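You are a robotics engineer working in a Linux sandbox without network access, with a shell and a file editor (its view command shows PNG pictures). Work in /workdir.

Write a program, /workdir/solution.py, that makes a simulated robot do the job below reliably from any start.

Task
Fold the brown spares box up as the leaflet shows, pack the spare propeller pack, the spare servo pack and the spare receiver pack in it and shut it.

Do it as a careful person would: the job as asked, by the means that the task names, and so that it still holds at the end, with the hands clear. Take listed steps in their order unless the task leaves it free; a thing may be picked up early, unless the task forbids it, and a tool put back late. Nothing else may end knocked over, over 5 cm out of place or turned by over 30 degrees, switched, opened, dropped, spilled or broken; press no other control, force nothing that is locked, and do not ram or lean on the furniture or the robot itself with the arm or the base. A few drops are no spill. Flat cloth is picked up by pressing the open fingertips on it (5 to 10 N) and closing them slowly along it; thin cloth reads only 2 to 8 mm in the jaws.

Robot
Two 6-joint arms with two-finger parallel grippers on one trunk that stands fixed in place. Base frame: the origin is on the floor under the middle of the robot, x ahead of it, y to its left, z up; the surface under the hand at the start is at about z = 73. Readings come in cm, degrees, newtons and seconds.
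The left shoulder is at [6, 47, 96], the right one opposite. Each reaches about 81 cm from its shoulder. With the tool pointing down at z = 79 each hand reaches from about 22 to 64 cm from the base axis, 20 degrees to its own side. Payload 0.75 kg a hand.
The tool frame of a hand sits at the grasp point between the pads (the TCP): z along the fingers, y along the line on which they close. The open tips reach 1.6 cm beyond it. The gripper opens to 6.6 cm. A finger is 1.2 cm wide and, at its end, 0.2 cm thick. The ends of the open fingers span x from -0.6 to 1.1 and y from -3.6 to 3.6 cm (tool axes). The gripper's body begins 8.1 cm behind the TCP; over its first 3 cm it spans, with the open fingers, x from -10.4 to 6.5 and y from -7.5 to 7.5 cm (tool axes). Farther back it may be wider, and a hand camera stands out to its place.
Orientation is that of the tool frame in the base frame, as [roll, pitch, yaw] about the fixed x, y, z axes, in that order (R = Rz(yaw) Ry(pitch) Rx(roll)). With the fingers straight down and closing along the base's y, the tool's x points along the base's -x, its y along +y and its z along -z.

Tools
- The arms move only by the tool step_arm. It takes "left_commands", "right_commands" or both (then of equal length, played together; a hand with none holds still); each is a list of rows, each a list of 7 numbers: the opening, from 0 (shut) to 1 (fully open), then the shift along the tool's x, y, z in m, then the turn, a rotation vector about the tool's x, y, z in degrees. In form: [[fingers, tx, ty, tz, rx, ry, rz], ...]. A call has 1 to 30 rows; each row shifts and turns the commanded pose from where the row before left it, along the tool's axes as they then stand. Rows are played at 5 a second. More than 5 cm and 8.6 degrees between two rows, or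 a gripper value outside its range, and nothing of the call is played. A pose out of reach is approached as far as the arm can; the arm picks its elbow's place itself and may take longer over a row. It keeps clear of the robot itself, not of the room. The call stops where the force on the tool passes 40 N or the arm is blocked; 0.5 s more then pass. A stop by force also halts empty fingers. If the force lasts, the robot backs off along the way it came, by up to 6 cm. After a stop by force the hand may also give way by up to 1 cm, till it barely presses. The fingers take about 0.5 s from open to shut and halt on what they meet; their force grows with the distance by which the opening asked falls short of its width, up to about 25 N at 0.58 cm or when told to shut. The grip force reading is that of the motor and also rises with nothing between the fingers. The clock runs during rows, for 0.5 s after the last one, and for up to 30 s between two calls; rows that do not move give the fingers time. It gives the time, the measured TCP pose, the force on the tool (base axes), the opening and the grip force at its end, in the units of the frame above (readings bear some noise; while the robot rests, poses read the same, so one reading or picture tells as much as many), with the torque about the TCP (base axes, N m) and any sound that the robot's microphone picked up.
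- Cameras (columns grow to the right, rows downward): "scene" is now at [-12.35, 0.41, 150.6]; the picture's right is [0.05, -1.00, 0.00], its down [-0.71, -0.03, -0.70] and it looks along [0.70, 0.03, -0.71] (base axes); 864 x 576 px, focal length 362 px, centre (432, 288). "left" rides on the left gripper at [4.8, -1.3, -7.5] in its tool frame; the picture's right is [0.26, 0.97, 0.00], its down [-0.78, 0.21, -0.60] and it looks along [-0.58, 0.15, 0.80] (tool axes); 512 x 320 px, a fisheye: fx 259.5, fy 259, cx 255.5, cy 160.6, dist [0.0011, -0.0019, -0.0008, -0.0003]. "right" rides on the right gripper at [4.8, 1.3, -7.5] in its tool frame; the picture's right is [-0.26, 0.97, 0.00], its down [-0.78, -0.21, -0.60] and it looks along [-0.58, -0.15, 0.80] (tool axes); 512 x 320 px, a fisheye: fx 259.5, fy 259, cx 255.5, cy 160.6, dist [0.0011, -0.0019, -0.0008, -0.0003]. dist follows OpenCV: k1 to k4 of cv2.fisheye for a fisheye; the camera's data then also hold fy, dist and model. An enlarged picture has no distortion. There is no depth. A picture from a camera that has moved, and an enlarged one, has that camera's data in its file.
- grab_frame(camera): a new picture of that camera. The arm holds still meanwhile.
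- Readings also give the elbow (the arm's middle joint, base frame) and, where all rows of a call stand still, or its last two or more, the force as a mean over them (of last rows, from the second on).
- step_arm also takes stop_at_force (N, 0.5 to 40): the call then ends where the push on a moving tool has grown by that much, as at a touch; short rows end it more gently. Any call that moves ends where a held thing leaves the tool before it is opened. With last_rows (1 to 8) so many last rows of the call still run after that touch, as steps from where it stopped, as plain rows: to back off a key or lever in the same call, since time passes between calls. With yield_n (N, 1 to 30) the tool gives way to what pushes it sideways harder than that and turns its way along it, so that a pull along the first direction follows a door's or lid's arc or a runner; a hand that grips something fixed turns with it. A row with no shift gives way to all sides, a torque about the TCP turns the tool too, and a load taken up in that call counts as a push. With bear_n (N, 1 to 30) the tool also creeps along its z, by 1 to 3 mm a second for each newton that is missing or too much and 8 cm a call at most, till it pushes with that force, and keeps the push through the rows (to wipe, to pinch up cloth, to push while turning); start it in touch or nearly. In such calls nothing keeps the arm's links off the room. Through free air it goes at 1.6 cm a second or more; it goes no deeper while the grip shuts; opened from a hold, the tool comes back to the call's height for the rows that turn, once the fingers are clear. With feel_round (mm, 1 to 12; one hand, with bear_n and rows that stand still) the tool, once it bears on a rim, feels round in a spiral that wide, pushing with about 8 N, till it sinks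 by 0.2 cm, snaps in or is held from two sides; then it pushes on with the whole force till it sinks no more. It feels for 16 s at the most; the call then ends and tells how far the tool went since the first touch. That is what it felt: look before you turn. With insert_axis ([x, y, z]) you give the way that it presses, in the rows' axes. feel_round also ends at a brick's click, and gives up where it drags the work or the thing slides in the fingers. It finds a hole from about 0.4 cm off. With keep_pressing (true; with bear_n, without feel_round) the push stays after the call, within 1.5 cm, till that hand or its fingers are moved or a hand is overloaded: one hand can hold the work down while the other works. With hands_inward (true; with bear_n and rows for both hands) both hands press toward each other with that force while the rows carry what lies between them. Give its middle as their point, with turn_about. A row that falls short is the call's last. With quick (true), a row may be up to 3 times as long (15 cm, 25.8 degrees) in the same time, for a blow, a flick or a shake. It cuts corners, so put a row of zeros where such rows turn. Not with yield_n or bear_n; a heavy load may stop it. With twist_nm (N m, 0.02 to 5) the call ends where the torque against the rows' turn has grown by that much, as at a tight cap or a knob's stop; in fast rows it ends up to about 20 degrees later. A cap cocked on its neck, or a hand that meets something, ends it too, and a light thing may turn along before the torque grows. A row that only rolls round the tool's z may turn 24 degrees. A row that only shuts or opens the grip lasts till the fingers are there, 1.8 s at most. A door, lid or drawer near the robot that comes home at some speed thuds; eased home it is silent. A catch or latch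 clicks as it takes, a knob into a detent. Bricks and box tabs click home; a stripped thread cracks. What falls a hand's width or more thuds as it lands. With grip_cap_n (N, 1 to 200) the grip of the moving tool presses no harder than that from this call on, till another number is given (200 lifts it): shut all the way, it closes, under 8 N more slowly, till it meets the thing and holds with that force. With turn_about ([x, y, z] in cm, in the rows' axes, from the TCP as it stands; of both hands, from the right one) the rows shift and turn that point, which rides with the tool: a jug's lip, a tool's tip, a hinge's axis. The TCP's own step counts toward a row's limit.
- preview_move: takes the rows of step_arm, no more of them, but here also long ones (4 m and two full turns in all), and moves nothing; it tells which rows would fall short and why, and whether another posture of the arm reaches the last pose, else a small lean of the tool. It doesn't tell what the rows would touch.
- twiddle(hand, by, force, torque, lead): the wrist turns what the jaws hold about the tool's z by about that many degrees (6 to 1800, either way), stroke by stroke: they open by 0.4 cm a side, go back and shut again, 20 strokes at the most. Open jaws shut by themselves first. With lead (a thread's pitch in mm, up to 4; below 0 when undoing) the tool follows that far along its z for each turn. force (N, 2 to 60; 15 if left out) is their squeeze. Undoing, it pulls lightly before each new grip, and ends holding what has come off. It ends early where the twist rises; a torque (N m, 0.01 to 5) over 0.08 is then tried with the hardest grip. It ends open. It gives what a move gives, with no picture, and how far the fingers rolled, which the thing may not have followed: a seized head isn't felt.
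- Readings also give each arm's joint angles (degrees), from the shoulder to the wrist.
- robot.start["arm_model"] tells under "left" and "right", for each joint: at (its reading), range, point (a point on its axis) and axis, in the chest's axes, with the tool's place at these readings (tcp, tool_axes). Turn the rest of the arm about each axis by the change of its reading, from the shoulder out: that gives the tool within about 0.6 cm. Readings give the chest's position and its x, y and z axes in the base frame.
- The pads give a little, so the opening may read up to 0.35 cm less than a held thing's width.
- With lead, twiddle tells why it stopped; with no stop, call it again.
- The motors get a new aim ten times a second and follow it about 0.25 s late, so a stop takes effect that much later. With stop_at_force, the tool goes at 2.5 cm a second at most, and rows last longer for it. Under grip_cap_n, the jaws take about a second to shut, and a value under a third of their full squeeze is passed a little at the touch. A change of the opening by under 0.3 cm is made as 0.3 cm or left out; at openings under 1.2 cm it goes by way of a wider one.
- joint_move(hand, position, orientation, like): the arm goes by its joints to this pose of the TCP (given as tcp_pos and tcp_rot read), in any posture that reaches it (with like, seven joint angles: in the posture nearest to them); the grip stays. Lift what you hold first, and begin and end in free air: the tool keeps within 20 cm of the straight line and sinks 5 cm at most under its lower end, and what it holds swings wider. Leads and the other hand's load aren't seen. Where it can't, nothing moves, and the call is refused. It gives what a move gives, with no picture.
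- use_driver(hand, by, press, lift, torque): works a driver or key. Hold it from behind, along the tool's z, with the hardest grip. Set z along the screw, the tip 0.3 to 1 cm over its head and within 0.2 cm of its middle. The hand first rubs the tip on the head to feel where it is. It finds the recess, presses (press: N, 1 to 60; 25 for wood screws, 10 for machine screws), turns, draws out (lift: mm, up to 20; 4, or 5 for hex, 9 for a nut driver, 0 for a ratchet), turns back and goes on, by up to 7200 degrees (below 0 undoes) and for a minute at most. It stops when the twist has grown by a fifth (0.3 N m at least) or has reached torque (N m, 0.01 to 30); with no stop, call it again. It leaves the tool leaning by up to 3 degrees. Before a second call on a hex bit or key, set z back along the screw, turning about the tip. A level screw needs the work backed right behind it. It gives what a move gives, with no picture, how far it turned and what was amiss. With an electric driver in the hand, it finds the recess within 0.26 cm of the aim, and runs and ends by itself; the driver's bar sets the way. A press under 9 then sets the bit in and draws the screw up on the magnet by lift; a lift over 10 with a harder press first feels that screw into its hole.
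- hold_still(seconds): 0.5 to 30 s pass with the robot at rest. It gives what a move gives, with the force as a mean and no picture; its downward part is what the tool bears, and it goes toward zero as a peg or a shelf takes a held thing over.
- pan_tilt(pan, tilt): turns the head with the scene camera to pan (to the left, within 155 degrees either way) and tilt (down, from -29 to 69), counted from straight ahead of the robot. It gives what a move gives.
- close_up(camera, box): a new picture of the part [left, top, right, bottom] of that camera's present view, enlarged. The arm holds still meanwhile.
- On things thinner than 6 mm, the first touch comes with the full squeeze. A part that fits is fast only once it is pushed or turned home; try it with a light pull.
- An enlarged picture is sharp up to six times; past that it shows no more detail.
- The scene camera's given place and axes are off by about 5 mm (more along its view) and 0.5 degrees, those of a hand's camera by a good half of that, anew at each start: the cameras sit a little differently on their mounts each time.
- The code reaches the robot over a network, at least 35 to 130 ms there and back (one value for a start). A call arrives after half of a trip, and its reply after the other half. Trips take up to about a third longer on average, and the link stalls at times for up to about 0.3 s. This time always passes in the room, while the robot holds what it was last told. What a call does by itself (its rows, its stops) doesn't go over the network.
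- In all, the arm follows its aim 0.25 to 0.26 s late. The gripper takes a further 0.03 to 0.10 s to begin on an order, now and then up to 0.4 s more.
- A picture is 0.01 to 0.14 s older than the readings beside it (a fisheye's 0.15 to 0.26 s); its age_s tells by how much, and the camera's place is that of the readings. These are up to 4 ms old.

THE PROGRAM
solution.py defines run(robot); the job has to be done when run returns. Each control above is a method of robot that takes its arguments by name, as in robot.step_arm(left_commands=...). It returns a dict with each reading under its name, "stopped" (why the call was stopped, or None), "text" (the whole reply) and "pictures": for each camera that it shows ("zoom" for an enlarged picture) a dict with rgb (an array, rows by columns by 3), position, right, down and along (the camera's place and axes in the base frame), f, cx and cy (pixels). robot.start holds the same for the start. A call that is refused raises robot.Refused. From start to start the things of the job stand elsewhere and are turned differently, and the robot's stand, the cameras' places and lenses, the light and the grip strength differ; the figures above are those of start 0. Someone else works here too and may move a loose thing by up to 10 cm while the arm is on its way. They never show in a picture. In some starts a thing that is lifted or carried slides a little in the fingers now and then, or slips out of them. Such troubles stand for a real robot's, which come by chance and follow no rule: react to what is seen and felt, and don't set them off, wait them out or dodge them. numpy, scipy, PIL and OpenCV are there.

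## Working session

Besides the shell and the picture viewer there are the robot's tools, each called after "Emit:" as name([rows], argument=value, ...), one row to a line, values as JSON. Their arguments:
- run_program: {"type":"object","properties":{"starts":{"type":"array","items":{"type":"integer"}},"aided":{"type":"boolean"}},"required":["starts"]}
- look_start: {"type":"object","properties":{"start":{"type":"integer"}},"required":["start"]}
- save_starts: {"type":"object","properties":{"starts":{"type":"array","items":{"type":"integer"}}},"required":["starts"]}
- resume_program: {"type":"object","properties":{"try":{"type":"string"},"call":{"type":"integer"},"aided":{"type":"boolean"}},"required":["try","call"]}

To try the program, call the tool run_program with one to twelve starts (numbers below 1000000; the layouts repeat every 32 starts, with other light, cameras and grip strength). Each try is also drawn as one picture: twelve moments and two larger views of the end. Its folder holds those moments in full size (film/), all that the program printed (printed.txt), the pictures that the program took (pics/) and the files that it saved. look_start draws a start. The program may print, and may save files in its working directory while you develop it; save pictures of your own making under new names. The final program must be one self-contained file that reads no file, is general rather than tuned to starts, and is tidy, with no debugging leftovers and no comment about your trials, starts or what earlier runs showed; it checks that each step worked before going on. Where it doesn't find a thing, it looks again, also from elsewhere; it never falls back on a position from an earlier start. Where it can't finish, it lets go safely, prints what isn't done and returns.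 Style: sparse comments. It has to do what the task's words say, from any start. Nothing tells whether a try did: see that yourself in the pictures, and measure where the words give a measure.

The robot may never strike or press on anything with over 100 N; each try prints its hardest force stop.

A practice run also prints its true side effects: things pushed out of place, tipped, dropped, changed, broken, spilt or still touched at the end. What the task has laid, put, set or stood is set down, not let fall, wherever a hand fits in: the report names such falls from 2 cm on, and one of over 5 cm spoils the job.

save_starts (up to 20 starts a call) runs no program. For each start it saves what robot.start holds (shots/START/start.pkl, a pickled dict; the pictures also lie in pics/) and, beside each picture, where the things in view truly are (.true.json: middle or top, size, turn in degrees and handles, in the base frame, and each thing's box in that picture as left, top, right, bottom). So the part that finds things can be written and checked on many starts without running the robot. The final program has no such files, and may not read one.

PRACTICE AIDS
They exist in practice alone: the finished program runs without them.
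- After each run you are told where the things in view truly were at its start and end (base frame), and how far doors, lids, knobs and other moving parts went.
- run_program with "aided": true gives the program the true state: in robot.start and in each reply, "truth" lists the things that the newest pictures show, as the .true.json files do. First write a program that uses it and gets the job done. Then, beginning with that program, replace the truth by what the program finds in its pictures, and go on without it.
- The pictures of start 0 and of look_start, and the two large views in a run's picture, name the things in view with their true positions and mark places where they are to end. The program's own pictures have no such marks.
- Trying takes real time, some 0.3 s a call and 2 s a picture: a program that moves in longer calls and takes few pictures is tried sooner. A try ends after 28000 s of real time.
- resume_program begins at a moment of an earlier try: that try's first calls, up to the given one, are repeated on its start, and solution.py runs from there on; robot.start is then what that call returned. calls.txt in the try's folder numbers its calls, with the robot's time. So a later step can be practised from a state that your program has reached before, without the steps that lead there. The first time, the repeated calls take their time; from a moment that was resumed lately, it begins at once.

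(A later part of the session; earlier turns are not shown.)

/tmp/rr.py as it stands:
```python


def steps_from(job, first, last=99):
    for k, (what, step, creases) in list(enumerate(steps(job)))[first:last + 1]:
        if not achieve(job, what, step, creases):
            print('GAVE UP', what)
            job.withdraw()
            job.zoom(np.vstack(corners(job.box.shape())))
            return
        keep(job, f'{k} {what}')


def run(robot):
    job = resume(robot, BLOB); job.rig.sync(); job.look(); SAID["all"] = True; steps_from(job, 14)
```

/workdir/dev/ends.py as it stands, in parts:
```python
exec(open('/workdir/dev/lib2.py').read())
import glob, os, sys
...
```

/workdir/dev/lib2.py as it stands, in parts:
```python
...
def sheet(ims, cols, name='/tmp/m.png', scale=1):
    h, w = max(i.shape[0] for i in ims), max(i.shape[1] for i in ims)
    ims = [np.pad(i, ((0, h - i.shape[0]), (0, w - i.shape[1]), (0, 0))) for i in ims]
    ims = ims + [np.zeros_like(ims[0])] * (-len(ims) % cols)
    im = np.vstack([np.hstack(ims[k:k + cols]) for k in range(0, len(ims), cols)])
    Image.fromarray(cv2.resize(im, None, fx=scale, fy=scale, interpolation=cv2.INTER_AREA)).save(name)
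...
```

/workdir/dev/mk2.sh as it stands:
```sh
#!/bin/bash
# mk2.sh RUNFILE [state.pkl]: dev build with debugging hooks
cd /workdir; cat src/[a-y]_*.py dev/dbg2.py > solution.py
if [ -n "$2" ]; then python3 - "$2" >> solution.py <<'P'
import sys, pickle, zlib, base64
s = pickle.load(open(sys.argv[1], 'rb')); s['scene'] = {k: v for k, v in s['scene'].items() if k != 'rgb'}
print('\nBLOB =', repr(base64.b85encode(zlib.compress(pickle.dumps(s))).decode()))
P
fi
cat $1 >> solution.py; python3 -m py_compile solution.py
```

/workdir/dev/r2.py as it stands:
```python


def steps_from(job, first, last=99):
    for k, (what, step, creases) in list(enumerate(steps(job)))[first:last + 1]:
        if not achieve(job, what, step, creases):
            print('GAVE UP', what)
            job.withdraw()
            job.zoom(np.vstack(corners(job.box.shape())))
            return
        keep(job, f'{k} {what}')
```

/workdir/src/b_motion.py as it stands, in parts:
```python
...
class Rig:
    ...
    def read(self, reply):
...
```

View /tmp/m.png

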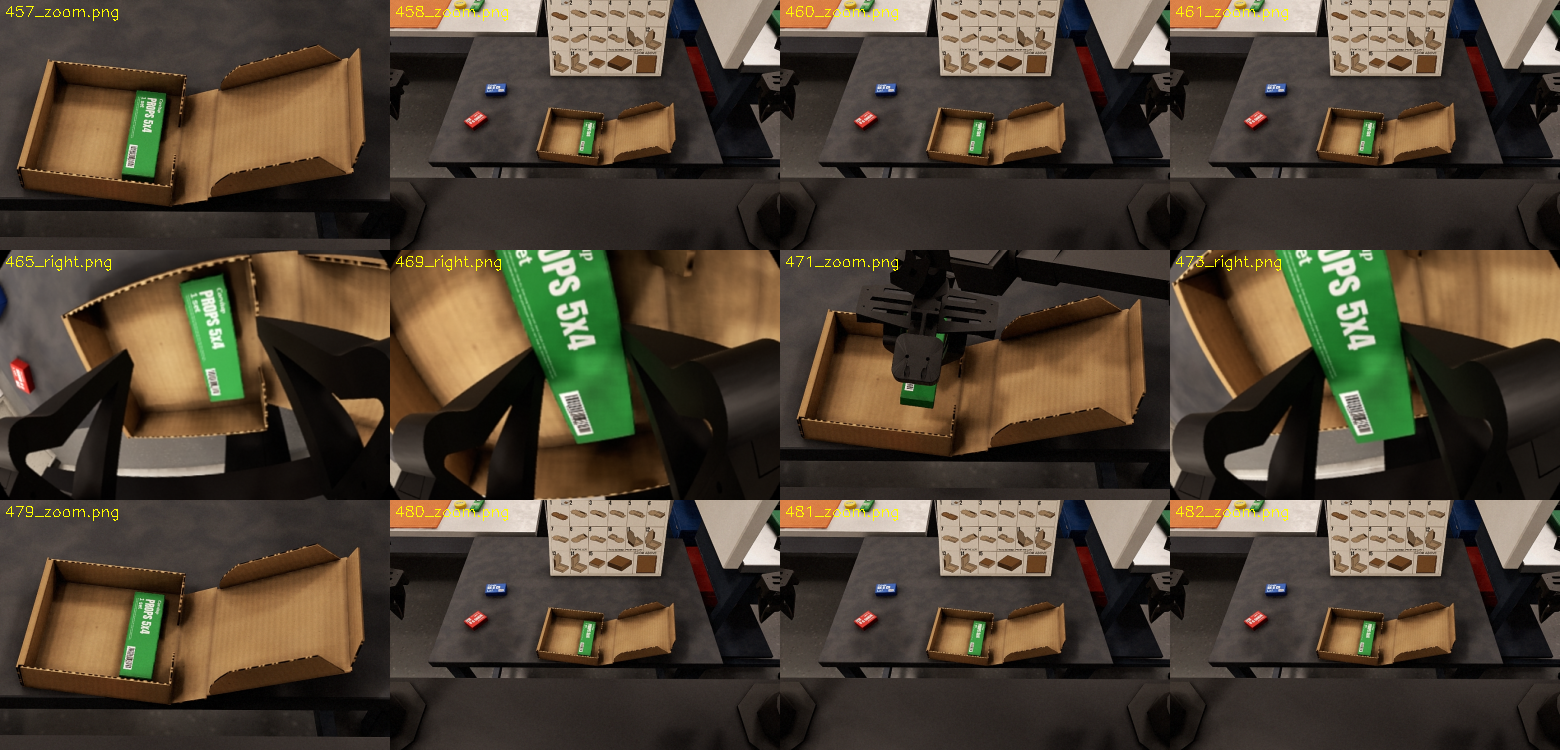

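Emit:
run_program(starts=[364,366,367,368,371,375,377,381])

```text
start 364: the program ran to its end; ended at 855 s after 487 calls; force stops 0; side effects: none; picture: runs/125_start364/film.png
truly, at the start (base frame, cm): brown spares box middle [39.9, 4.0, 73.1], turned -171.0 degrees; spare propeller pack middle [29.8, -36.2, 73.9], turned -48.0 degrees; brown spares box inside top [39.9, 3.8, 73.3], turned -171.0 degrees; spare servo pack middle [31.8, 29.0, 74.0], turned -126.0 degrees; spare receiver pack middle [32.4, 38.7, 74.0], turned 62.0 degrees; brown spares box right back ear middle [30.8, -9.1, 73.1], turned to 0.0 degrees (shut 90.0, open 0.0); brown spares box right side middle [29.0, 2.2, 73.1], turned to 0.0 degrees (shut 90.0, open 0.0); brown spares box inner wall middle [37.2, 20.6, 73.1], turned to 0.0 degrees (shut 90.0, open 0.0); brown spares box back wall middle [41.7, -7.4, 73.1], turned to -0.0 degrees (shut 90.0, open 0.0); brown spares box wall top middle [37.6, 18.0, 73.1], turned to -0.0 degrees (shut 90.0, open 0.0); brown spares box left front ear middle [48.8, 17.3, 73.1], turned to -0.0 degrees (shut 90.0, open 0.0); brown spares box right lid wing middle [33.6, -20.2, 73.1], turned to 0.0 degrees (shut 90.0, open 0.0); brown spares box front wall middle [38.0, 15.3, 73.1], turned to -0.0 degrees (shut 90.0, open 0.0); brown spares box right front ear middle [27.1, 13.8, 73.1], turned to -0.0 degrees (shut 90.0, open 0.0); brown spares box lid middle [43.5, -18.3, 73.1], turned to 0.0 degrees (shut 90.0, open 0.0); brown spares box left back ear middle [52.6, -5.6, 73.1], turned to 0.0 degrees (shut 90.0, open 0.0)
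truly, at the end (base frame, cm): brown spares box middle [37.5, 3.1, 73.1], turned 172.0 degrees; brown spares box inside top [37.5, 3.0, 73.3], turned 172.0 degrees; brown spares box right front ear middle [33.1, 12.7, 75.5], turned to 89.6 degrees (shut 90.0, open 0.0); brown spares box wall top middle [38.7, 11.9, 77.9], turned to 84.4 degrees (shut 90.0, open 0.0); brown spares box front wall middle [38.8, 12.2, 75.5], turned to 89.4 degrees (shut 90.0, open 0.0); brown spares box inner wall middle [38.7, 11.5, 75.6], turned to 94.7 degrees (shut 90.0, open 0.0); brown spares box lid flap middle [38.6, 11.1, 75.4], turned to 85.3 degrees (shut 90.0, open 0.0)
truly, parts that move: brown spares box right back ear turns from 90 (shut) to 0 (open) degrees: 0 at the start, -39.8 to 159.6 on the way, 89.4 at the end; brown spares box right side turns from 90 (shut) to 0 (open) degrees: 0 at the start, 0 to 149.9 on the way, 90 at the end; brown spares box inner wall turns from 90 (shut) to 0 (open) degrees: 0 at the start, 0 to 110.7 on the way, 94.7 at the end; brown spares box back wall turns from 90 (shut) to 0 (open) degrees: -0 at the start, -0.4 to 90.6 on the way, 87.4 at the end; brown spares box wall top turns from 90 (shut) to 0 (open) degrees: -0 at the start, -0 to 89.8 on the way, 84.4 at the end; brown spares box left front ear turns from 90 (shut) to 0 (open) degrees: -0 at the start, -31.1 to 160.2 on the way, 89.6 at the end; brown spares box right lid wing turns from 90 (shut) to 0 (open) degrees: 0 at the start, -0.3 to 154.4 on the way, 92.2 at the end; brown spares box front wall turns from 90 (shut) to 0 (open) degrees: -0 at the start, -0 to 90.6 on the way, 89.4 at the end
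The box is folded, packed and shut.

start 366: the program ran to its end; ended at 904 s after 495 calls; force stops 0; side effects: none; picture: runs/125_start366/film.png
truly, at the start (base frame, cm): brown spares box middle [41.5, 14.7, 73.1], turned -179.0 degrees; spare propeller pack middle [37.7, -25.4, 73.9], turned -24.0 degrees; brown spares box inside top [41.5, 14.5, 73.3], turned -179.0 degrees; spare servo pack middle [43.3, 43.6, 74.0], turned 52.0 degrees; spare receiver pack middle [56.4, 39.0, 74.0], turned -160.0 degrees; brown spares box right back ear middle [30.7, 3.0, 73.1], turned to 0.0 degrees (shut 90.0, open 0.0); brown spares box right lid wing middle [31.9, -8.3, 73.1], turned to 0.0 degrees (shut 90.0, open 0.0); brown spares box back wall middle [41.7, 3.2, 73.1], turned to -0.0 degrees (shut 90.0, open 0.0); brown spares box right side middle [30.5, 14.5, 73.1], turned to 0.0 degrees (shut 90.0, open 0.0); brown spares box lid middle [41.9, -7.8, 73.1], turned to 0.0 degrees (shut 90.0, open 0.0); brown spares box inner wall middle [41.2, 31.5, 73.1], turned to 0.0 degrees (shut 90.0, open 0.0); brown spares box wall top middle [41.3, 28.9, 73.1], turned to -0.0 degrees (shut 90.0, open 0.0); brown spares box front wall middle [41.3, 26.2, 73.1], turned to -0.0 degrees (shut 90.0, open 0.0); brown spares box left front ear middle [52.3, 26.6, 73.1], turned to -0.0 degrees (shut 90.0, open 0.0); brown spares box right front ear middle [30.3, 26.2, 73.1], turned to -0.0 degrees (shut 90.0, open 0.0); brown spares box lid flap middle [42.1, -18.4, 73.1], turned to 0.0 degrees (shut 90.0, open 0.0)
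truly, at the end (base frame, cm): brown spares box middle [37.6, 3.4, 73.1], turned 172.0 degrees; brown spares box inside top [37.6, 3.2, 73.3], turned 172.0 degrees; brown spares box wall top middle [38.8, 12.1, 77.9], turned to 85.7 degrees (shut 90.0, open 0.0); brown spares box front wall middle [38.9, 12.5, 75.5], turned to 89.4 degrees (shut 90.0, open 0.0); brown spares box inner wall middle [38.8, 11.7, 75.6], turned to 93.4 degrees (shut 90.0, open 0.0); brown spares box lid flap middle [38.7, 11.3, 75.7], turned to 86.1 degrees (shut 90.0, open 0.0)
truly, parts that move: brown spares box right back ear turns from 90 (shut) to 0 (open) degrees: 0 at the start, -45.6 to 159.9 on the way, 89.4 at the end; brown spares box right lid wing turns from 90 (shut) to 0 (open) degrees: 0 at the start, 0 to 156.2 on the way, 93.2 at the end; brown spares box back wall turns from 90 (shut) to 0 (open) degrees: -0 at the start, -0.4 to 90.6 on the way, 87.4 at the end; brown spares box right side turns from 90 (shut) to 0 (open) degrees: 0 at the start, 0 to 151.6 on the way, 90.8 at the end; brown spares box lid turns from 90 (shut) to 0 (open) degrees: 0 at the start, -7.3 to 93.5 on the way, 93.5 at the end; brown spares box inner wall turns from 90 (shut) to 0 (open) degrees: 0 at the start, -0.5 to 110.7 on the way, 93.4 at the end; brown spares box wall top turns from 90 (shut) to 0 (open) degrees: -0 at the start, -0 to 90.1 on the way, 85.7 at the end; brown spares box front wall turns from 90 (shut) to 0 (open) degrees: -0 at the start, -0 to 90.6 on the way, 89.4 at the end
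The box is folded, packed and shut.

start 367: the program ran to its end; ended at 917 s after 520 calls; force stops 1, the hardest at 40 N; side effects: none; picture: runs/125_start367/film.png
truly, at the start (base frame, cm): brown spares box middle [41.1, 14.0, 73.1], turned -172.0 degrees; spare propeller pack middle [50.9, -26.5, 73.9], turned -162.0 degrees; brown spares box inside top [41.2, 13.8, 73.3], turned -172.0 degrees; spare servo pack middle [56.8, 33.7, 74.0], turned 95.0 degrees; spare receiver pack middle [44.8, 43.8, 74.0], turned 141.0 degrees; brown spares box right back ear middle [31.8, 1.1, 73.1], turned to 0.0 degrees (shut 90.0, open 0.0); brown spares box right lid wing middle [34.3, -10.0, 73.1], turned to 0.0 degrees (shut 90.0, open 0.0); brown spares box inner wall middle [38.8, 30.7, 73.1], turned to 0.0 degrees (shut 90.0, open 0.0); brown spares box wall top middle [39.2, 28.1, 73.1], turned to -0.0 degrees (shut 90.0, open 0.0); brown spares box right side middle [30.2, 12.5, 73.1], turned to 0.0 degrees (shut 90.0, open 0.0); brown spares box back wall middle [42.7, 2.6, 73.1], turned to -0.0 degrees (shut 90.0, open 0.0); brown spares box front wall middle [39.5, 25.4, 73.1], turned to -0.0 degrees (shut 90.0, open 0.0); brown spares box lid middle [44.2, -8.3, 73.1], turned to 0.0 degrees (shut 90.0, open 0.0); brown spares box left front ear middle [50.4, 27.1, 73.1], turned to -0.0 degrees (shut 90.0, open 0.0); brown spares box right front ear middle [28.6, 24.1, 73.1], turned to -0.0 degrees (shut 90.0, open 0.0); brown spares box lid flap middle [45.7, -18.8, 73.1], turned to 0.0 degrees (shut 90.0, open 0.0)
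truly, at the end (base frame, cm): brown spares box middle [37.2, 4.3, 73.1], turned 173.0 degrees; brown spares box inside top [37.2, 4.2, 73.3], turned 173.0 degrees; brown spares box wall top middle [38.3, 13.1, 77.9], turned to 85.0 degrees (shut 90.0, open 0.0); brown spares box front wall middle [38.3, 13.5, 75.5], turned to 89.4 degrees (shut 90.0, open 0.0); brown spares box inner wall middle [38.2, 12.8, 75.6], turned to 94.1 degrees (shut 90.0, open 0.0); brown spares box lid flap middle [38.2, 12.3, 75.5], turned to 85.6 degrees (shut 90.0, open 0.0)
truly, parts that move: brown spares box right back ear turns from 90 (shut) to 0 (open) degrees: 0 at the start, -37.3 to 159.9 on the way, 89.4 at the end; brown spares box right lid wing turns from 90 (shut) to 0 (open) degrees: 0 at the start, -0.1 to 153.5 on the way, 91.7 at the end; brown spares box inner wall turns from 90 (shut) to 0 (open) degrees: 0 at the start, -0.2 to 110.2 on the way, 94.1 at the end; brown spares box wall top turns from 90 (shut) to 0 (open) degrees: -0 at the start, -0.2 to 92.9 on the way, 85 at the end; brown spares box right side turns from 90 (shut) to 0 (open) degrees: 0 at the start, 0 to 149.4 on the way, 90.2 at the end; brown spares box back wall turns from 90 (shut) to 0 (open) degrees: -0 at the start, -0.1 to 90.6 on the way, 87.4 at the end; brown spares box front wall turns from 90 (shut) to 0 (open) degrees: -0 at the start, -0.1 to 90.6 on the way, 89.4 at the end; brown spares box lid turns from 90 (shut) to 0 (open) degrees: 0 at the start, -6.9 to 94.1 on the way, 94.1 at the end
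fold up the front wall: stopped in row 6 (left hand): the force on the tool passed its limit at 40 N (the readings are from after the stop); the commanded pose is now the measured one
pack the propeller pack: the propeller pack does not lie in its place
The box is folded, packed and shut.

start 368: the program ran to its end; ended at 894 s after 495 calls; force stops 0; side effects: none; picture: runs/125_start368/film.png
truly, at the start (base frame, cm): brown spares box middle [47.6, 16.3, 73.1], turned 164.0 degrees; spare propeller pack middle [44.0, -27.0, 73.9], turned 56.0 degrees; brown spares box inside top [47.5, 16.1, 73.3], turned 164.0 degrees; spare servo pack middle [44.5, 45.1, 74.0], turned -53.0 degrees; spare receiver pack middle [60.6, 40.2, 74.0], turned 44.0 degrees; brown spares box right lid wing middle [31.8, -3.0, 73.1], turned to 0.0 degrees (shut 90.0, open 0.0); brown spares box right front ear middle [40.1, 30.6, 73.1], turned to -0.0 degrees (shut 90.0, open 0.0); brown spares box right back ear middle [33.9, 8.2, 73.1], turned to 0.0 degrees (shut 90.0, open 0.0); brown spares box inner wall middle [52.1, 32.5, 73.1], turned to 0.0 degrees (shut 90.0, open 0.0); brown spares box wall top middle [51.4, 30.0, 73.1], turned to -0.0 degrees (shut 90.0, open 0.0); brown spares box front wall middle [50.7, 27.4, 73.1], turned to -0.0 degrees (shut 90.0, open 0.0); brown spares box lid middle [41.5, -5.4, 73.1], turned to 0.0 degrees (shut 90.0, open 0.0); brown spares box back wall middle [44.5, 5.2, 73.1], turned to -0.0 degrees (shut 90.0, open 0.0); brown spares box lid flap middle [38.7, -15.6, 73.1], turned to 0.0 degrees (shut 90.0, open 0.0); brown spares box right side middle [37.0, 19.2, 73.1], turned to 0.0 degrees (shut 90.0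, open 0.0); brown spares box left front ear middle [61.3, 24.6, 73.1], turned to -0.0 degrees (shut 90.0, open 0.0)
truly, at the end (base frame, cm): brown spares box middle [36.9, 3.9, 73.1], turned 173.0 degrees; brown spares box inside top [36.8, 3.7, 73.3], turned 173.0 degrees; brown spares box wall top middle [38.0, 12.7, 77.9], turned to 83.3 degrees (shut 90.0, open 0.0); brown spares box front wall middle [38.0, 13.0, 75.5], turned to 89.4 degrees (shut 90.0, open 0.0); brown spares box inner wall middle [37.9, 12.3, 75.6], turned to 95.7 degrees (shut 90.0, open 0.0); brown spares box lid flap middle [37.9, 11.9, 75.3], turned to 85.1 degrees (shut 90.0, open 0.0)
truly, parts that move: brown spares box right lid wing turns from 90 (shut) to 0 (open) degrees: 0 at the start, 0 to 154.9 on the way, 92.4 at the end; brown spares box right front ear turns from 90 (shut) to 0 (open) degrees: -0 at the start, -51.4 to 159.7 on the way, 89.6 at the end; brown spares box right back ear turns from 90 (shut) to 0 (open) degrees: 0 at the start, -51.4 to 159.7 on the way, 89.4 at the end; brown spares box inner wall turns from 90 (shut) to 0 (open) degrees: 0 at the start, 0 to 110.5 on the way, 95.7 at the end; brown spares box wall top turns from 90 (shut) to 0 (open) degrees: -0 at the start, -0 to 89 on the way, 83.3 at the end; brown spares box front wall turns from 90 (shut) to 0 (open) degrees: -0 at the start, -0 to 90.6 on the way, 89.4 at the end; brown spares box lid turns from 90 (shut) to 0 (open) degrees: 0 at the start, -6.8 to 94.6 on the way, 94.6 at the end; brown spares box back wall turns from 90 (shut) to 0 (open) degrees: -0 at the start, -0.1 to 90.6 on the way, 87.5 at the end
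The box is folded, packed and shut.

start 371: the program ran to its end; ended at 921 s after 522 calls; force stops 0; side effects: none; picture: runs/125_start371/film.png
truly, at the start (base frame, cm): brown spares box middle [34.5, -3.0, 73.1], turned -150.0 degrees; spare propeller pack middle [47.0, -43.8, 73.9], turned 129.0 degrees; brown spares box inside top [34.6, -3.2, 73.3], turned -150.0 degrees; spare servo pack middle [34.7, 29.9, 74.0], turned -36.0 degrees; spare receiver pack middle [44.8, 23.7, 74.0], turned -137.0 degrees; brown spares box right back ear middle [30.8, -18.5, 73.1], turned to 0.0 degrees (shut 90.0, open 0.0); brown spares box back wall middle [40.3, -13.0, 73.1], turned to -0.0 degrees (shut 90.0, open 0.0); brown spares box right side middle [25.0, -8.6, 73.1], turned to 0.0 degrees (shut 90.0, open 0.0); brown spares box left front ear middle [38.1, 12.7, 73.1], turned to -0.0 degrees (shut 90.0, open 0.0); brown spares box wall top middle [27.3, 9.2, 73.1], turned to -0.0 degrees (shut 90.0, open 0.0); brown spares box inner wall middle [26.0, 11.5, 73.1], turned to 0.0 degrees (shut 90.0, open 0.0); brown spares box front wall middle [28.7, 6.9, 73.1], turned to -0.0 degrees (shut 90.0, open 0.0); brown spares box right lid wing middle [37.4, -27.8, 73.1], turned to 0.0 degrees (shut 90.0, open 0.0); brown spares box lid middle [45.9, -22.5, 73.1], turned to 0.0 degrees (shut 90.0, open 0.0); brown spares box left side middle [44.0, 2.6, 73.1], turned to 0.0 degrees (shut 90.0, open 0.0); brown spares box left back ear middle [49.8, -7.4, 73.1], turned to 0.0 degrees (shut 90.0, open 0.0)
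truly, at the end (base frame, cm): brown spares box middle [37.2, 4.0, 73.1], turned 174.0 degrees; brown spares box inside top [37.1, 3.9, 73.3], turned 174.0 degrees; brown spares box wall top middle [38.0, 12.9, 77.9], turned to 83.2 degrees (shut 90.0, open 0.0); brown spares box front wall middle [38.1, 13.2, 75.5], turned to 89.4 degrees (shut 90.0, open 0.0); brown spares box inner wall middle [38.0, 12.5, 75.6], turned to 95.9 degrees (shut 90.0, open 0.0); brown spares box lid flap middle [38.0, 12.0, 75.3], turned to 85.0 degrees (shut 90.0, open 0.0); brown spares box right side middle [28.6, 4.9, 75.5], turned to 90.8 degrees (shut 90.0, open 0.0)
truly, parts that move: brown spares box right back ear turns from 90 (shut) to 0 (open) degrees: 0 at the start, -29.9 to 157 on the way, 89.5 at the end; brown spares box back wall turns from 90 (shut) to 0 (open) degrees: -0 at the start, -1.1 to 90.5 on the way, 87.5 at the end; brown spares box right side turns from 90 (shut) to 0 (open) degrees: 0 at the start, 0 to 147.5 on the way, 90.8 at the end; brown spares box left front ear turns from 90 (shut) to 0 (open) degrees: -0 at the start, -28.6 to 159.6 on the way, 89.6 at the end; brown spares box wall top turns from 90 (shut) to 0 (open) degrees: -0 at the start, -0 to 88 on the way, 83.2 at the end; brown spares box inner wall turns from 90 (shut) to 0 (open) degrees: 0 at the start, 0 to 110.6 on the way, 95.9 at the end; brown spares box front wall turns from 90 (shut) to 0 (open) degrees: -0 at the start, -0 to 90.6 on the way, 89.4 at the end; brown spares box right lid wing turns from 90 (shut) to 0 (open) degrees: 0 at the start, 0 to 153 on the way, 91.5 at the end
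The box is folded, packed and shut.

start 375: the program ran to its end; ended at 943 s after 512 calls; force stops 0; side effects: none; picture: runs/125_start375/film.png
truly, at the start (base frame, cm): brown spares box middle [41.8, 6.8, 73.1], turned -160.0 degrees; spare propeller pack middle [34.0, -35.5, 73.9], turned 116.0 degrees; brown spares box inside top [41.8, 6.6, 73.3], turned -160.0 degrees; spare servo pack middle [28.7, 28.9, 74.0], turned 113.0 degrees; spare receiver pack middle [55.0, 25.5, 74.0], turned 97.0 degrees; brown spares box left front ear middle [48.1, 21.6, 73.1], turned to -0.0 degrees (shut 90.0, open 0.0); brown spares box inner wall middle [36.1, 22.7, 73.1], turned to 0.0 degrees (shut 90.0, open 0.0); brown spares box wall top middle [37.0, 20.2, 73.1], turned to -0.0 degrees (shut 90.0, open 0.0); brown spares box front wall middle [37.9, 17.6, 73.1], turned to -0.0 degrees (shut 90.0, open 0.0); brown spares box left side middle [52.2, 10.5, 73.1], turned to 0.0 degrees (shut 90.0, open 0.0); brown spares box right back ear middle [35.3, -7.7, 73.1], turned to 0.0 degrees (shut 90.0, open 0.0); brown spares box right side middle [31.4, 3.1, 73.1], turned to 0.0 degrees (shut 90.0, open 0.0); leaflet middle [71.7, 10.6, 86.3], turned -91.0 degrees; brown spares box right front ear middle [27.5, 14.1, 73.1], turned to -0.0 degrees (shut 90.0, open 0.0); brown spares box right lid wing middle [40.1, -18.1, 73.1], turned to 0.0 degrees (shut 90.0, open 0.0); brown spares box back wall middle [45.7, -4.0, 73.1], turned to -0.0 degrees (shut 90.0, open 0.0)
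truly, at the end (base frame, cm): brown spares box middle [37.0, 3.8, 73.1], turned 173.0 degrees; brown spares box inside top [37.0, 3.6, 73.3], turned 173.0 degrees; brown spares box wall top middle [38.1, 12.5, 77.9], turned to 84.8 degrees (shut 90.0, open 0.0); brown spares box front wall middle [38.2, 12.9, 75.5], turned to 89.4 degrees (shut 90.0, open 0.0); brown spares box inner wall middle [38.1, 12.2, 75.6], turned to 94.3 degrees (shut 90.0, open 0.0); brown spares box lid flap middle [38.0, 11.7, 75.3], turned to 85.1 degrees (shut 90.0, open 0.0)
truly, parts that move: brown spares box left front ear turns from 90 (shut) to 0 (open) degrees: -0 at the start, -44.1 to 160.9 on the way, 89.6 at the end; brown spares box inner wall turns from 90 (shut) to 0 (open) degrees: 0 at the start, 0 to 110.8 on the way, 94.3 at the end; brown spares box wall top turns from 90 (shut) to 0 (open) degrees: -0 at the start, -0 to 90.8 on the way, 84.8 at the end; brown spares box front wall turns from 90 (shut) to 0 (open) degrees: -0 at the start, -0 to 90.6 on the way, 89.4 at the end; brown spares box left side turns from 90 (shut) to 0 (open) degrees: 0 at the start, 0 to 151.2 on the way, 90.4 at the end; brown spares box right back ear turns from 90 (shut) to 0 (open) degrees: 0 at the start, -48.7 to 159.3 on the way, 89.4 at the end; brown spares box right side turns from 90 (shut) to 0 (open) degrees: 0 at the start, 0 to 152.4 on the way, 90.2 at the end; brown spares box right front ear turns from 90 (shut) to 0 (open) degrees: -0 at the start, -48.8 to 159.2 on the way, 89.6 at the end
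The box is folded, packed and shut.

start 377: the program ran to its end; ended at 886 s after 485 calls; force stops 0; side effects: none; picture: runs/125_start377/film.png
truly, at the start (base frame, cm): brown spares box middle [46.0, 1.6, 73.1], turned 169.0 degrees; spare propeller pack middle [45.5, -40.9, 73.9], turned 168.0 degrees; brown spares box inside top [45.9, 1.4, 73.3], turned 169.0 degrees; spare servo pack middle [51.8, 27.1, 74.0], turned -49.0 degrees; spare receiver pack middle [35.3, 25.0, 74.0], turned -122.0 degrees; brown spares box right front ear middle [37.5, 15.2, 73.1], turned to -0.0 degrees (shut 90.0, open 0.0); brown spares box lid middle [41.6, -20.5, 73.1], turned to 0.0 degrees (shut 90.0, open 0.0); brown spares box back wall middle [43.7, -9.7, 73.1], turned to -0.0 degrees (shut 90.0, open 0.0); brown spares box right lid wing middle [31.7, -18.9, 73.1], turned to 0.0 degrees (shut 90.0, open 0.0); brown spares box right back ear middle [33.0, -7.5, 73.1], turned to 0.0 degrees (shut 90.0, open 0.0); brown spares box wall top middle [48.7, 15.5, 73.1], turned to -0.0 degrees (shut 90.0, open 0.0); brown spares box inner wall middle [49.2, 18.1, 73.1], turned to 0.0 degrees (shut 90.0, open 0.0); brown spares box front wall middle [48.2, 12.9, 73.1], turned to -0.0 degrees (shut 90.0, open 0.0); brown spares box right side middle [35.2, 3.7, 73.1], turned to 0.0 degrees (shut 90.0, open 0.0); brown spares box left lid wing middle [51.4, -22.8, 73.1], turned to 0.0 degrees (shut 90.0, open 0.0); brown spares box lid flap middle [39.5, -30.9, 73.1], turned to 0.0 degrees (shut 90.0, open 0.0)
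truly, at the end (base frame, cm): brown spares box middle [37.2, 3.7, 73.1], turned 173.0 degrees; brown spares box inside top [37.2, 3.5, 73.3], turned 173.0 degrees; brown spares box wall top middle [38.3, 12.5, 77.9], turned to 84.1 degrees (shut 90.0, open 0.0); brown spares box front wall middle [38.4, 12.8, 75.5], turned to 89.4 degrees (shut 90.0, open 0.0); brown spares box inner wall middle [38.3, 12.1, 75.6], turned to 95.0 degrees (shut 90.0, open 0.0); brown spares box lid flap middle [38.2, 11.6, 75.3], turned to 85.0 degrees (shut 90.0, open 0.0)
truly, parts that move: brown spares box right front ear turns from 90 (shut) to 0 (open) degrees: -0 at the start, -49.7 to 159.7 on the way, 89.6 at the end; brown spares box lid turns from 90 (shut) to 0 (open) degrees: 0 at the start, -7.1 to 94.7 on the way, 94.7 at the end; brown spares box back wall turns from 90 (shut) to 0 (open) degrees: -0 at the start, -0.7 to 90.6 on the way, 87.5 at the end; brown spares box right lid wing turns from 90 (shut) to 0 (open) degrees: 0 at the start, -0.1 to 155.1 on the way, 92.8 at the end; brown spares box right back ear turns from 90 (shut) to 0 (open) degrees: 0 at the start, -49.7 to 160.1 on the way, 89.5 at the end; brown spares box wall top turns from 90 (shut) to 0 (open) degrees: -0 at the start, -0 to 89.8 on the way, 84.1 at the end; brown spares box inner wall turns from 90 (shut) to 0 (open) degrees: 0 at the start, 0 to 110.9 on the way, 95 at the end; brown spares box front wall turns from 90 (shut) to 0 (open) degrees: -0 at the start, -0 to 90.6 on the way, 89.4 at the end
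The box is folded, packed and shut.

start 381: the program ran to its end; ended at 1142 s after 764 calls; force stops 1, the hardest at 44 N; side effects: none; picture: runs/125_start381/film.png
truly, at the start (base frame, cm): brown spares box middle [41.4, 6.1, 73.1], turned 151.0 degrees; spare propeller pack middle [34.3, -35.6, 73.9], turned -62.0 degrees; brown spares box inside top [41.4, 6.0, 73.3], turned 151.0 degrees; spare servo pack middle [30.3, 26.2, 74.0], turned 106.0 degrees; spare receiver pack middle [56.8, 28.0, 74.0], turned -168.0 degrees; brown spares box right lid wing middle [21.6, -8.9, 73.1], turned to 0.0 degrees (shut 90.0, open 0.0); brown spares box lid middle [30.5, -13.5, 73.1], turned to 0.0 degrees (shut 90.0, open 0.0); brown spares box back wall middle [35.8, -3.9, 73.1], turned to -0.0 degrees (shut 90.0, open 0.0); brown spares box right back ear middle [26.3, 1.5, 73.1], turned to 0.0 degrees (shut 90.0, open 0.0); brown spares box inner wall middle [49.7, 20.9, 73.1], turned to 0.0 degrees (shut 90.0, open 0.0); brown spares box right front ear middle [37.6, 21.8, 73.1], turned to -0.0 degrees (shut 90.0, open 0.0); brown spares box wall top middle [48.4, 18.6, 73.1], turned to -0.0 degrees (shut 90.0, open 0.0); brown spares box front wall middle [47.1, 16.2, 73.1], turned to -0.0 degrees (shut 90.0, open 0.0); brown spares box left lid wing middle [39.1, -18.7, 73.1], turned to 0.0 degrees (shut 90.0, open 0.0); brown spares box lid flap middle [25.3, -22.7, 73.1], turned to 0.0 degrees (shut 90.0, open 0.0); brown spares box left back ear middle [45.5, -9.2, 73.1], turned to 0.0 degrees (shut 90.0, open 0.0)
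truly, at the end (base frame, cm): brown spares box middle [33.9, -1.4, 73.1], turned 172.0 degrees; spare propeller pack middle [33.1, -6.2, 74.2], turned 170.0 degrees; brown spares box inside top [33.9, -1.6, 73.3], turned 172.0 degrees; spare servo pack middle [34.0, 5.6, 75.5], turned 168.0 degrees; spare receiver pack middle [37.7, -1.2, 74.3], turned 85.0 degrees; brown spares box lid flap middle [32.0, -15.4, 95.1], turned to 39.1 degrees (shut 90.0, open 0.0); brown spares box lid middle [32.0, -15.2, 84.9], turned to 39.3 degrees (shut 90.0, open 0.0); brown spares box right lid wing middle [24.2, -12.3, 85.5], turned to 92.3 degrees (shut 90.0, open 0.0); brown spares box left lid wing middle [40.5, -14.5, 85.5], turned to 86.4 degrees (shut 90.0, open 0.0); brown spares box back wall middle [32.4, -12.2, 74.7], turned to 42.4 degrees (shut 90.0, open 0.0); brown spares box right back ear middle [26.7, -9.4, 75.5], turned to 89.0 degrees (shut 90.0, open 0.0); brown spares box right front ear middle [29.4, 8.1, 75.5], turned to 89.6 degrees (shut 90.0, open 0.0); brown spares box wall top middle [35.1, 7.4, 77.8], turned to 93.5 degrees (shut 90.0, open 0.0); brown spares box left back ear middle [38.6, -11.0, 75.5], turned to 89.3 degrees (shut 90.0, open 0.0); brown spares box front wall middle [35.1, 7.7, 75.5], turned to 89.4 degrees (shut 90.0, open 0.0); brown spares box inner wall middle [35.0, 7.0, 75.5], turned to 85.6 degrees (shut 90.0, open 0.0)
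truly, parts that move: brown spares box right lid wing turns from 90 (shut) to 0 (open) degrees: 0 at the start, -0.3 to 155.5 on the way, 92.3 at the end; brown spares box lid turns from 90 (shut) to 0 (open) degrees: 0 at the start, -7.2 to 85.8 on the way, 39.3 at the end; brown spares box back wall turns from 90 (shut) to 0 (open) degrees: -0 at the start, -0.2 to 90.6 on the way, 42.4 at the end; brown spares box right back ear turns from 90 (shut) to 0 (open) degrees: 0 at the start, -34.8 to 159.5 on the way, 89 at the end; brown spares box inner wall turns from 90 (shut) to 0 (open) degrees: 0 at the start, 0 to 110.9 on the way, 85.6 at the end; brown spares box right front ear turns from 90 (shut) to 0 (open) degrees: -0 at the start, -34.9 to 158.6 on the way, 89.6 at the end; brown spares box wall top turns from 90 (shut) to 0 (open) degrees: -0 at the start, -0 to 93.5 on the way, 93.5 at the end; brown spares box front wall turns from 90 (shut) to 0 (open) degrees: -0 at the start, -0 to 90.6 on the way, 89.4 at the end
shut the lid: the flap is not inside
shut the lid: the box is not to be seen
shut the lid: the servo pack is not to be seen
shut the lid: the servo pack is not to be seen
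shut the lid: the servo pack is not to be seen
Not done: shut the lid
```

```bash
cd /workdir; grep -n "" runs/125_start381/calls.txt | sed -n 455,530p | cut -d: -f2- | cut -c1-170 | awk '{printf "%s | ", $0} END{print ""}'; ls runs/125_start381/pics | grep png | awk -F_ '$1>=490 && $1<=600' | tr '\n' ' '
```

```text
455 788.0 s close_up | 456 788.2 s close_up | 457 788.4 s close_up | 458 790.0 s joint_move | 459 791.6 s step_arm | 460 793.1 s step_arm | 461 793.2 s grab_frame | 462 795.6 s step_arm | 463 797.8 s step_arm | 464 799.4 s step_arm | 465 800.8 s step_arm | 466 800.8 s grab_frame | 467 802.8 s step_arm | 468 802.8 s close_up | 469 806.0 s step_arm | 470 806.1 s grab_frame | 471 807.9 s step_arm | 472 809.6 s step_arm | 473 813.4 s step_arm | 474 815.6 s joint_move | 475 815.6 s close_up | 476 815.9 s close_up | 477 816.1 s close_up | 478 816.2 s close_up | 479 817.6 s joint_move | 480 820.4 s step_arm | 481 821.7 s step_arm | 482 821.8 s grab_frame | 483 824.4 s step_arm | 484 826.5 s step_arm | 485 828.5 s step_arm | 486 828.5 s grab_frame | 487 830.5 s step_arm | 488 830.6 s close_up | 489 836.2 s step_arm | 490 836.2 s grab_frame | 491 838.0 s step_arm | 492 839.7 s step_arm | 493 843.5 s step_arm | 494 844.5 s joint_move | 495 846.4 s joint_move | 496 846.5 s close_up | 497 846.8 s close_up | 498 847.0 s close_up | 499 847.1 s close_up | 500 847.3 s close_up | 501 847.5 s close_up | 502 849.6 s joint_move | 503 851.8 s joint_move | 504 851.8 s close_up | 505 851.9 s grab_frame | 506 852.0 s grab_frame | 507 856.4 s step_arm | 508 860.2 s step_arm | 509 863.1 s step_arm | 510 866.5 s step_arm | 511 866.5 s close_up | 512 866.6 s grab_frame | 513 870.7 s step_arm | 514 874.5 s step_arm | 515 875.6 s step_arm | 516 876.8 s step_arm | 517 877.9 s step_arm |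 518 879.6 s step_arm | 519 880.7 s step_arm | 520 881.9 s step_arm | 521 883.0 s step_arm | 522 884.8 s step_arm | 523 884.8 s close_up | 524 884.9 s grab_frame | 525 887.4 s step_arm | 526 889.0 s step_arm | 527 890.7 s step_arm | 528 892.2 s step_arm | 529 894.0 s step_arm | 530 895.8 s joint_move | 
491_right.png 495_right.png 497_zoom.png 500_right.png 505_zoom.png 506_zoom.png 507_zoom.png 508_zoom.png 512_left.png 518_left.png 520_zoom.png 522_left.png 527_zoom.png 528_zoom.png 529_zoom.png 530_zoom.png 534_left.png 538_left.png 540_zoom.png 542_left.png 549_zoom.png 550_zoom.png 551_zoom.png 552_zoom.png 553_zoom.png 554_zoom.png 557_zoom.png 558_left.png 559_right.png 564_zoom.png 565_left.png 577_zoom.png 578_left.png 586_zoom.png 587_zoom.png 588_zoom.png 589_zoom.png 593_left.png 597_left.png 600_left.png 
```

View /workdir/runs/125_start381/film.png

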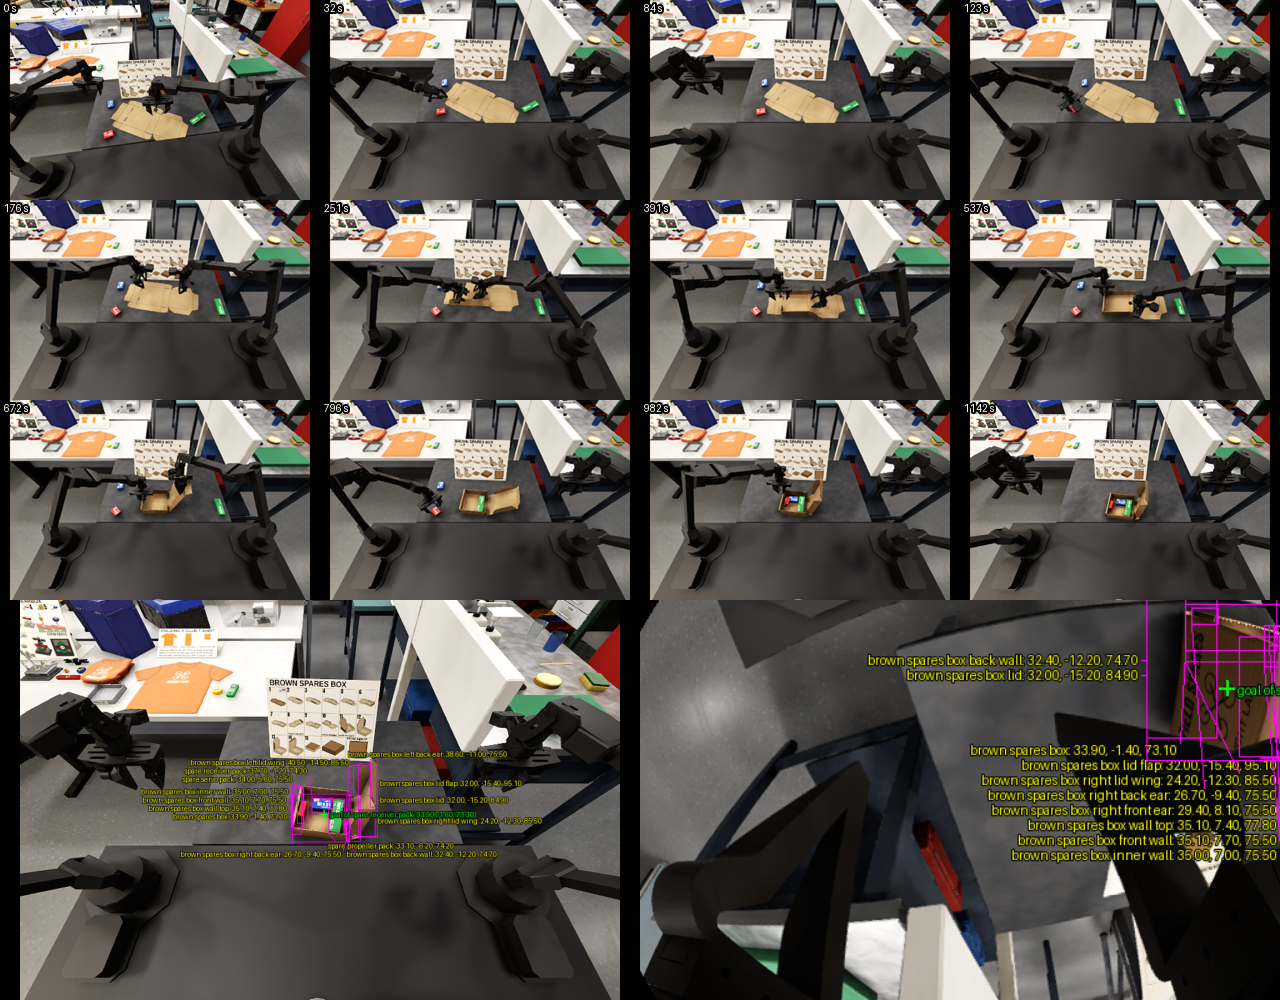

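```bash
cd /workdir && cat > dev/strip.py <<'EOF'
exec(open('/workdir/dev/lib2.py').read())
import glob, os, sys
d, a, b = sys.argv[1], int(sys.argv[2]), int(sys.argv[3])
w = int(sys.argv[4]) if len(sys.argv) > 4 else 450
ps = [p for p in sorted(glob.glob(f'/workdir/runs/{d}/pics/*.png')) if a <= int(os.path.basename(p)[:3]) <= b]
ims = []
for p in ps:
    im = cv2.resize(np.array(Image.open(p).convert('RGB')), (w, w * 16 // 25), interpolation=cv2.INTER_AREA)
    cv2.putText(im, os.path.basename(p), (4, 16), 0, .5, (255, 255, 0), 1)
    ims.append(im)
sheet(ims, 1800 // w, '/tmp/m.png')
EOF
python3 dev/strip.py 125_start381 557 600; sed -n 530,560p runs/125_start381/calls.txt | awk '{printf "%s | ", $0} END{print ""}'; grep -n "stop" runs/125_start381/calls.txt runs/125_start367/calls.txt | cut -c1-250
```

```text
530 895.8 s joint_move | 531 897.6 s joint_move | 532 897.7 s close_up | 533 904.2 s close_up | 534 904.4 s close_up | 535 904.7 s close_up | 536 906.5 s joint_move | 537 908.2 s step_arm | 538 909.4 s step_arm | 539 909.4 s grab_frame | 540 912.2 s step_arm | 541 914.4 s step_arm | 542 916.1 s step_arm | 543 916.2 s grab_frame | 544 917.6 s step_arm | 545 923.0 s step_arm | 546 923.0 s grab_frame | 547 924.2 s step_arm | 548 925.4 s step_arm | 549 929.2 s step_arm | 550 930.7 s joint_move | 551 930.7 s close_up | 552 930.9 s close_up | 553 931.0 s close_up | 554 933.1 s joint_move | 555 935.1 s joint_move | 556 935.1 s close_up | 557 935.2 s grab_frame | 558 935.3 s grab_frame | 559 935.9 s close_up | 560 936.5 s close_up | 
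```

View /tmp/m.png

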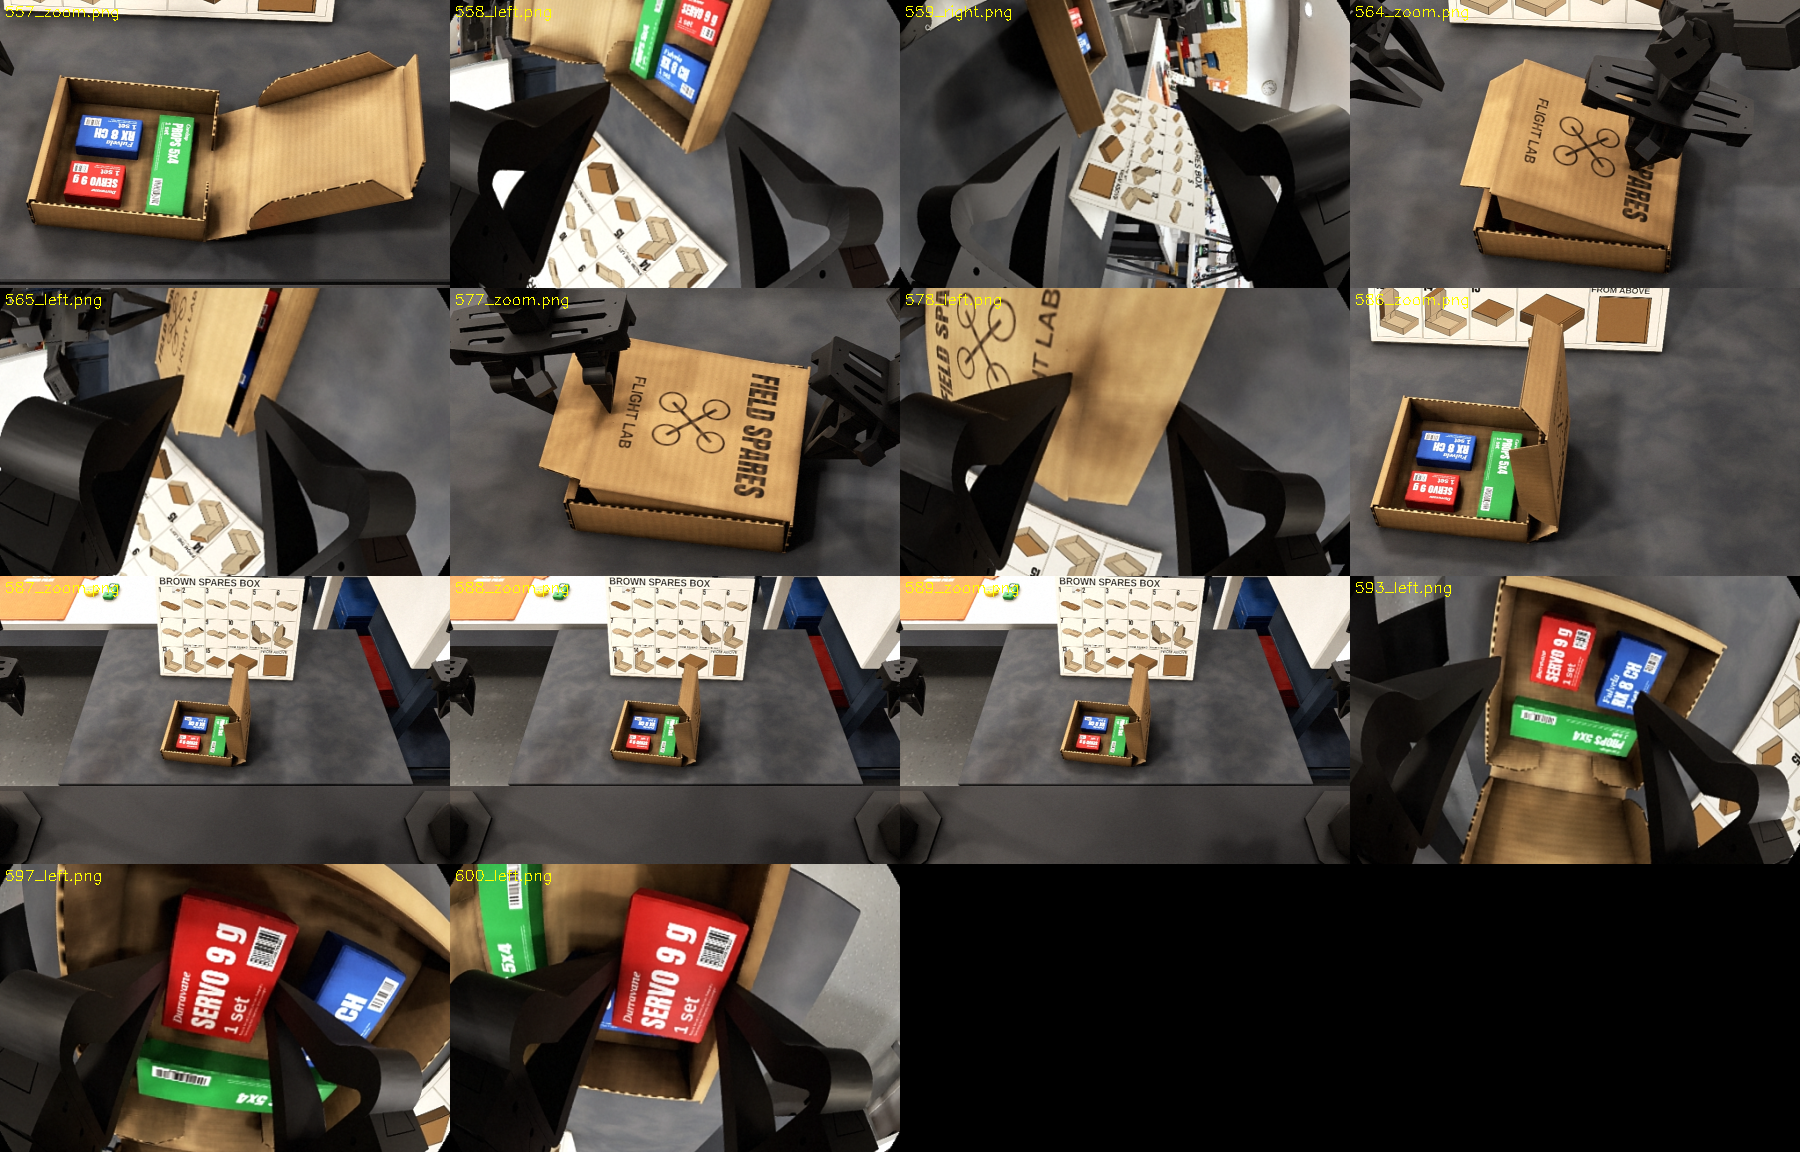

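```bash
cd /workdir && cat dev/go.sh; ls dev; grep -n "def resume" -A22 dev/*.py | head -50; grep -n "def steps_from" -A25 dev/*.py | head -40
```

```text
#!/bin/bash
# go.sh 'python statement using robot' [state.pkl]
cd /workdir; (cat dev/r2.py; echo; echo "def run(robot):"; echo "    $1") > /tmp/rr.py; dev/mk2.sh /tmp/rr.py $2
ba.py
back.py
blank.py
body.py
cal.py
dbg.py
dbg2.py
dry.py
dry2.py
ends.py
exp1.py
exp2.py
exp3.py
exp4.py
exp5.py
final.py
fitcal.py
fitk.py
geo.py
go.sh
gox.sh
kin.py
last.sh
lib.py
lib2.py
mk.sh
mk2.sh
mont.py
motion.py
off.py
pack.py
plot.py
plotcal.py
pnp.py
r.py
r2.py
rect.py
rect2.py
regress.py
scan.py
see.py
strip.py
sub.py
tops.py
tray.py
v.py
warm.py
x_drop.py
x_far.py
x_fault.py
x_lift.py
x_pin.py
x_top.py
dev/dbg2.py:122:def resume(robot, blob):
dev/dbg2.py-123-    import base64, zlib
dev/dbg2.py-124-    state = pickle.loads(zlib.decompress(base64.b85decode(blob)))
dev/dbg2.py-125-    job = Job(robot)
dev/dbg2.py-126-    job.rig = rig = Rig(robot, robot.start, state['flip'][1, 1] < 0)
dev/dbg2.py-127-    rig.head, rig.A.fix, rig.B.fix = state['fix']
dev/dbg2.py-128-    rig.sync()
dev/dbg2.py-129-    for h, saved in zip(rig.hands, state['hands']):
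dev/dbg2.py-130-        vars(h).update(saved)
dev/dbg2.py-131-    job.box.pose, job.box.angles, job.scene, CALLS[0] = state['pose'], state['angles'], state['scene'], state['calls']
dev/dbg2.py-132-    job.scene['rgb'] = np.zeros((576, 864, 3), np.uint8)
dev/dbg2.py-133-    job.table = Table.__new__(Table)
dev/dbg2.py-134-    vars(job.table).update(state['table'])
dev/dbg2.py-135-    vars(job).update({'long_end': int(state['flip'][1, 1]), **state['extra']}, laden=None)
dev/dbg2.py-136-    for p in job.packs:
dev/dbg2.py-137-        p.limits = job.table.right - 2, job.table.left + 2
dev/dbg2.py-138-    job.box.locked, rig.clicks = state.get('locked', set()), state.get('clicks', 0)
dev/dbg2.py-139-    for name, pose in zip(state.get('names', ('servo', 'receiver', 'propeller')), state['packs']):
dev/dbg2.py-140-        next(p for p in job.packs if p.name == name).pose = pose
dev/dbg2.py-141-    return job
dev/dbg2.py-142-
dev/dbg2.py-143-
dev/dbg2.py-144-PEEK = True
dev/r2.py:3:def steps_from(job, first, last=99):
dev/r2.py-4-    for k, (what, step, creases) in list(enumerate(steps(job)))[first:last + 1]:
dev/r2.py-5-        if not achieve(job, what, step, creases):
dev/r2.py-6-            print('GAVE UP', what)
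dev/r2.py-7-            job.withdraw()
dev/r2.py-8-            job.zoom(np.vstack(corners(job.box.shape())))
dev/r2.py-9-            return
dev/r2.py-10-        keep(job, f'{k} {what}')
dev/r2.py-11-
```

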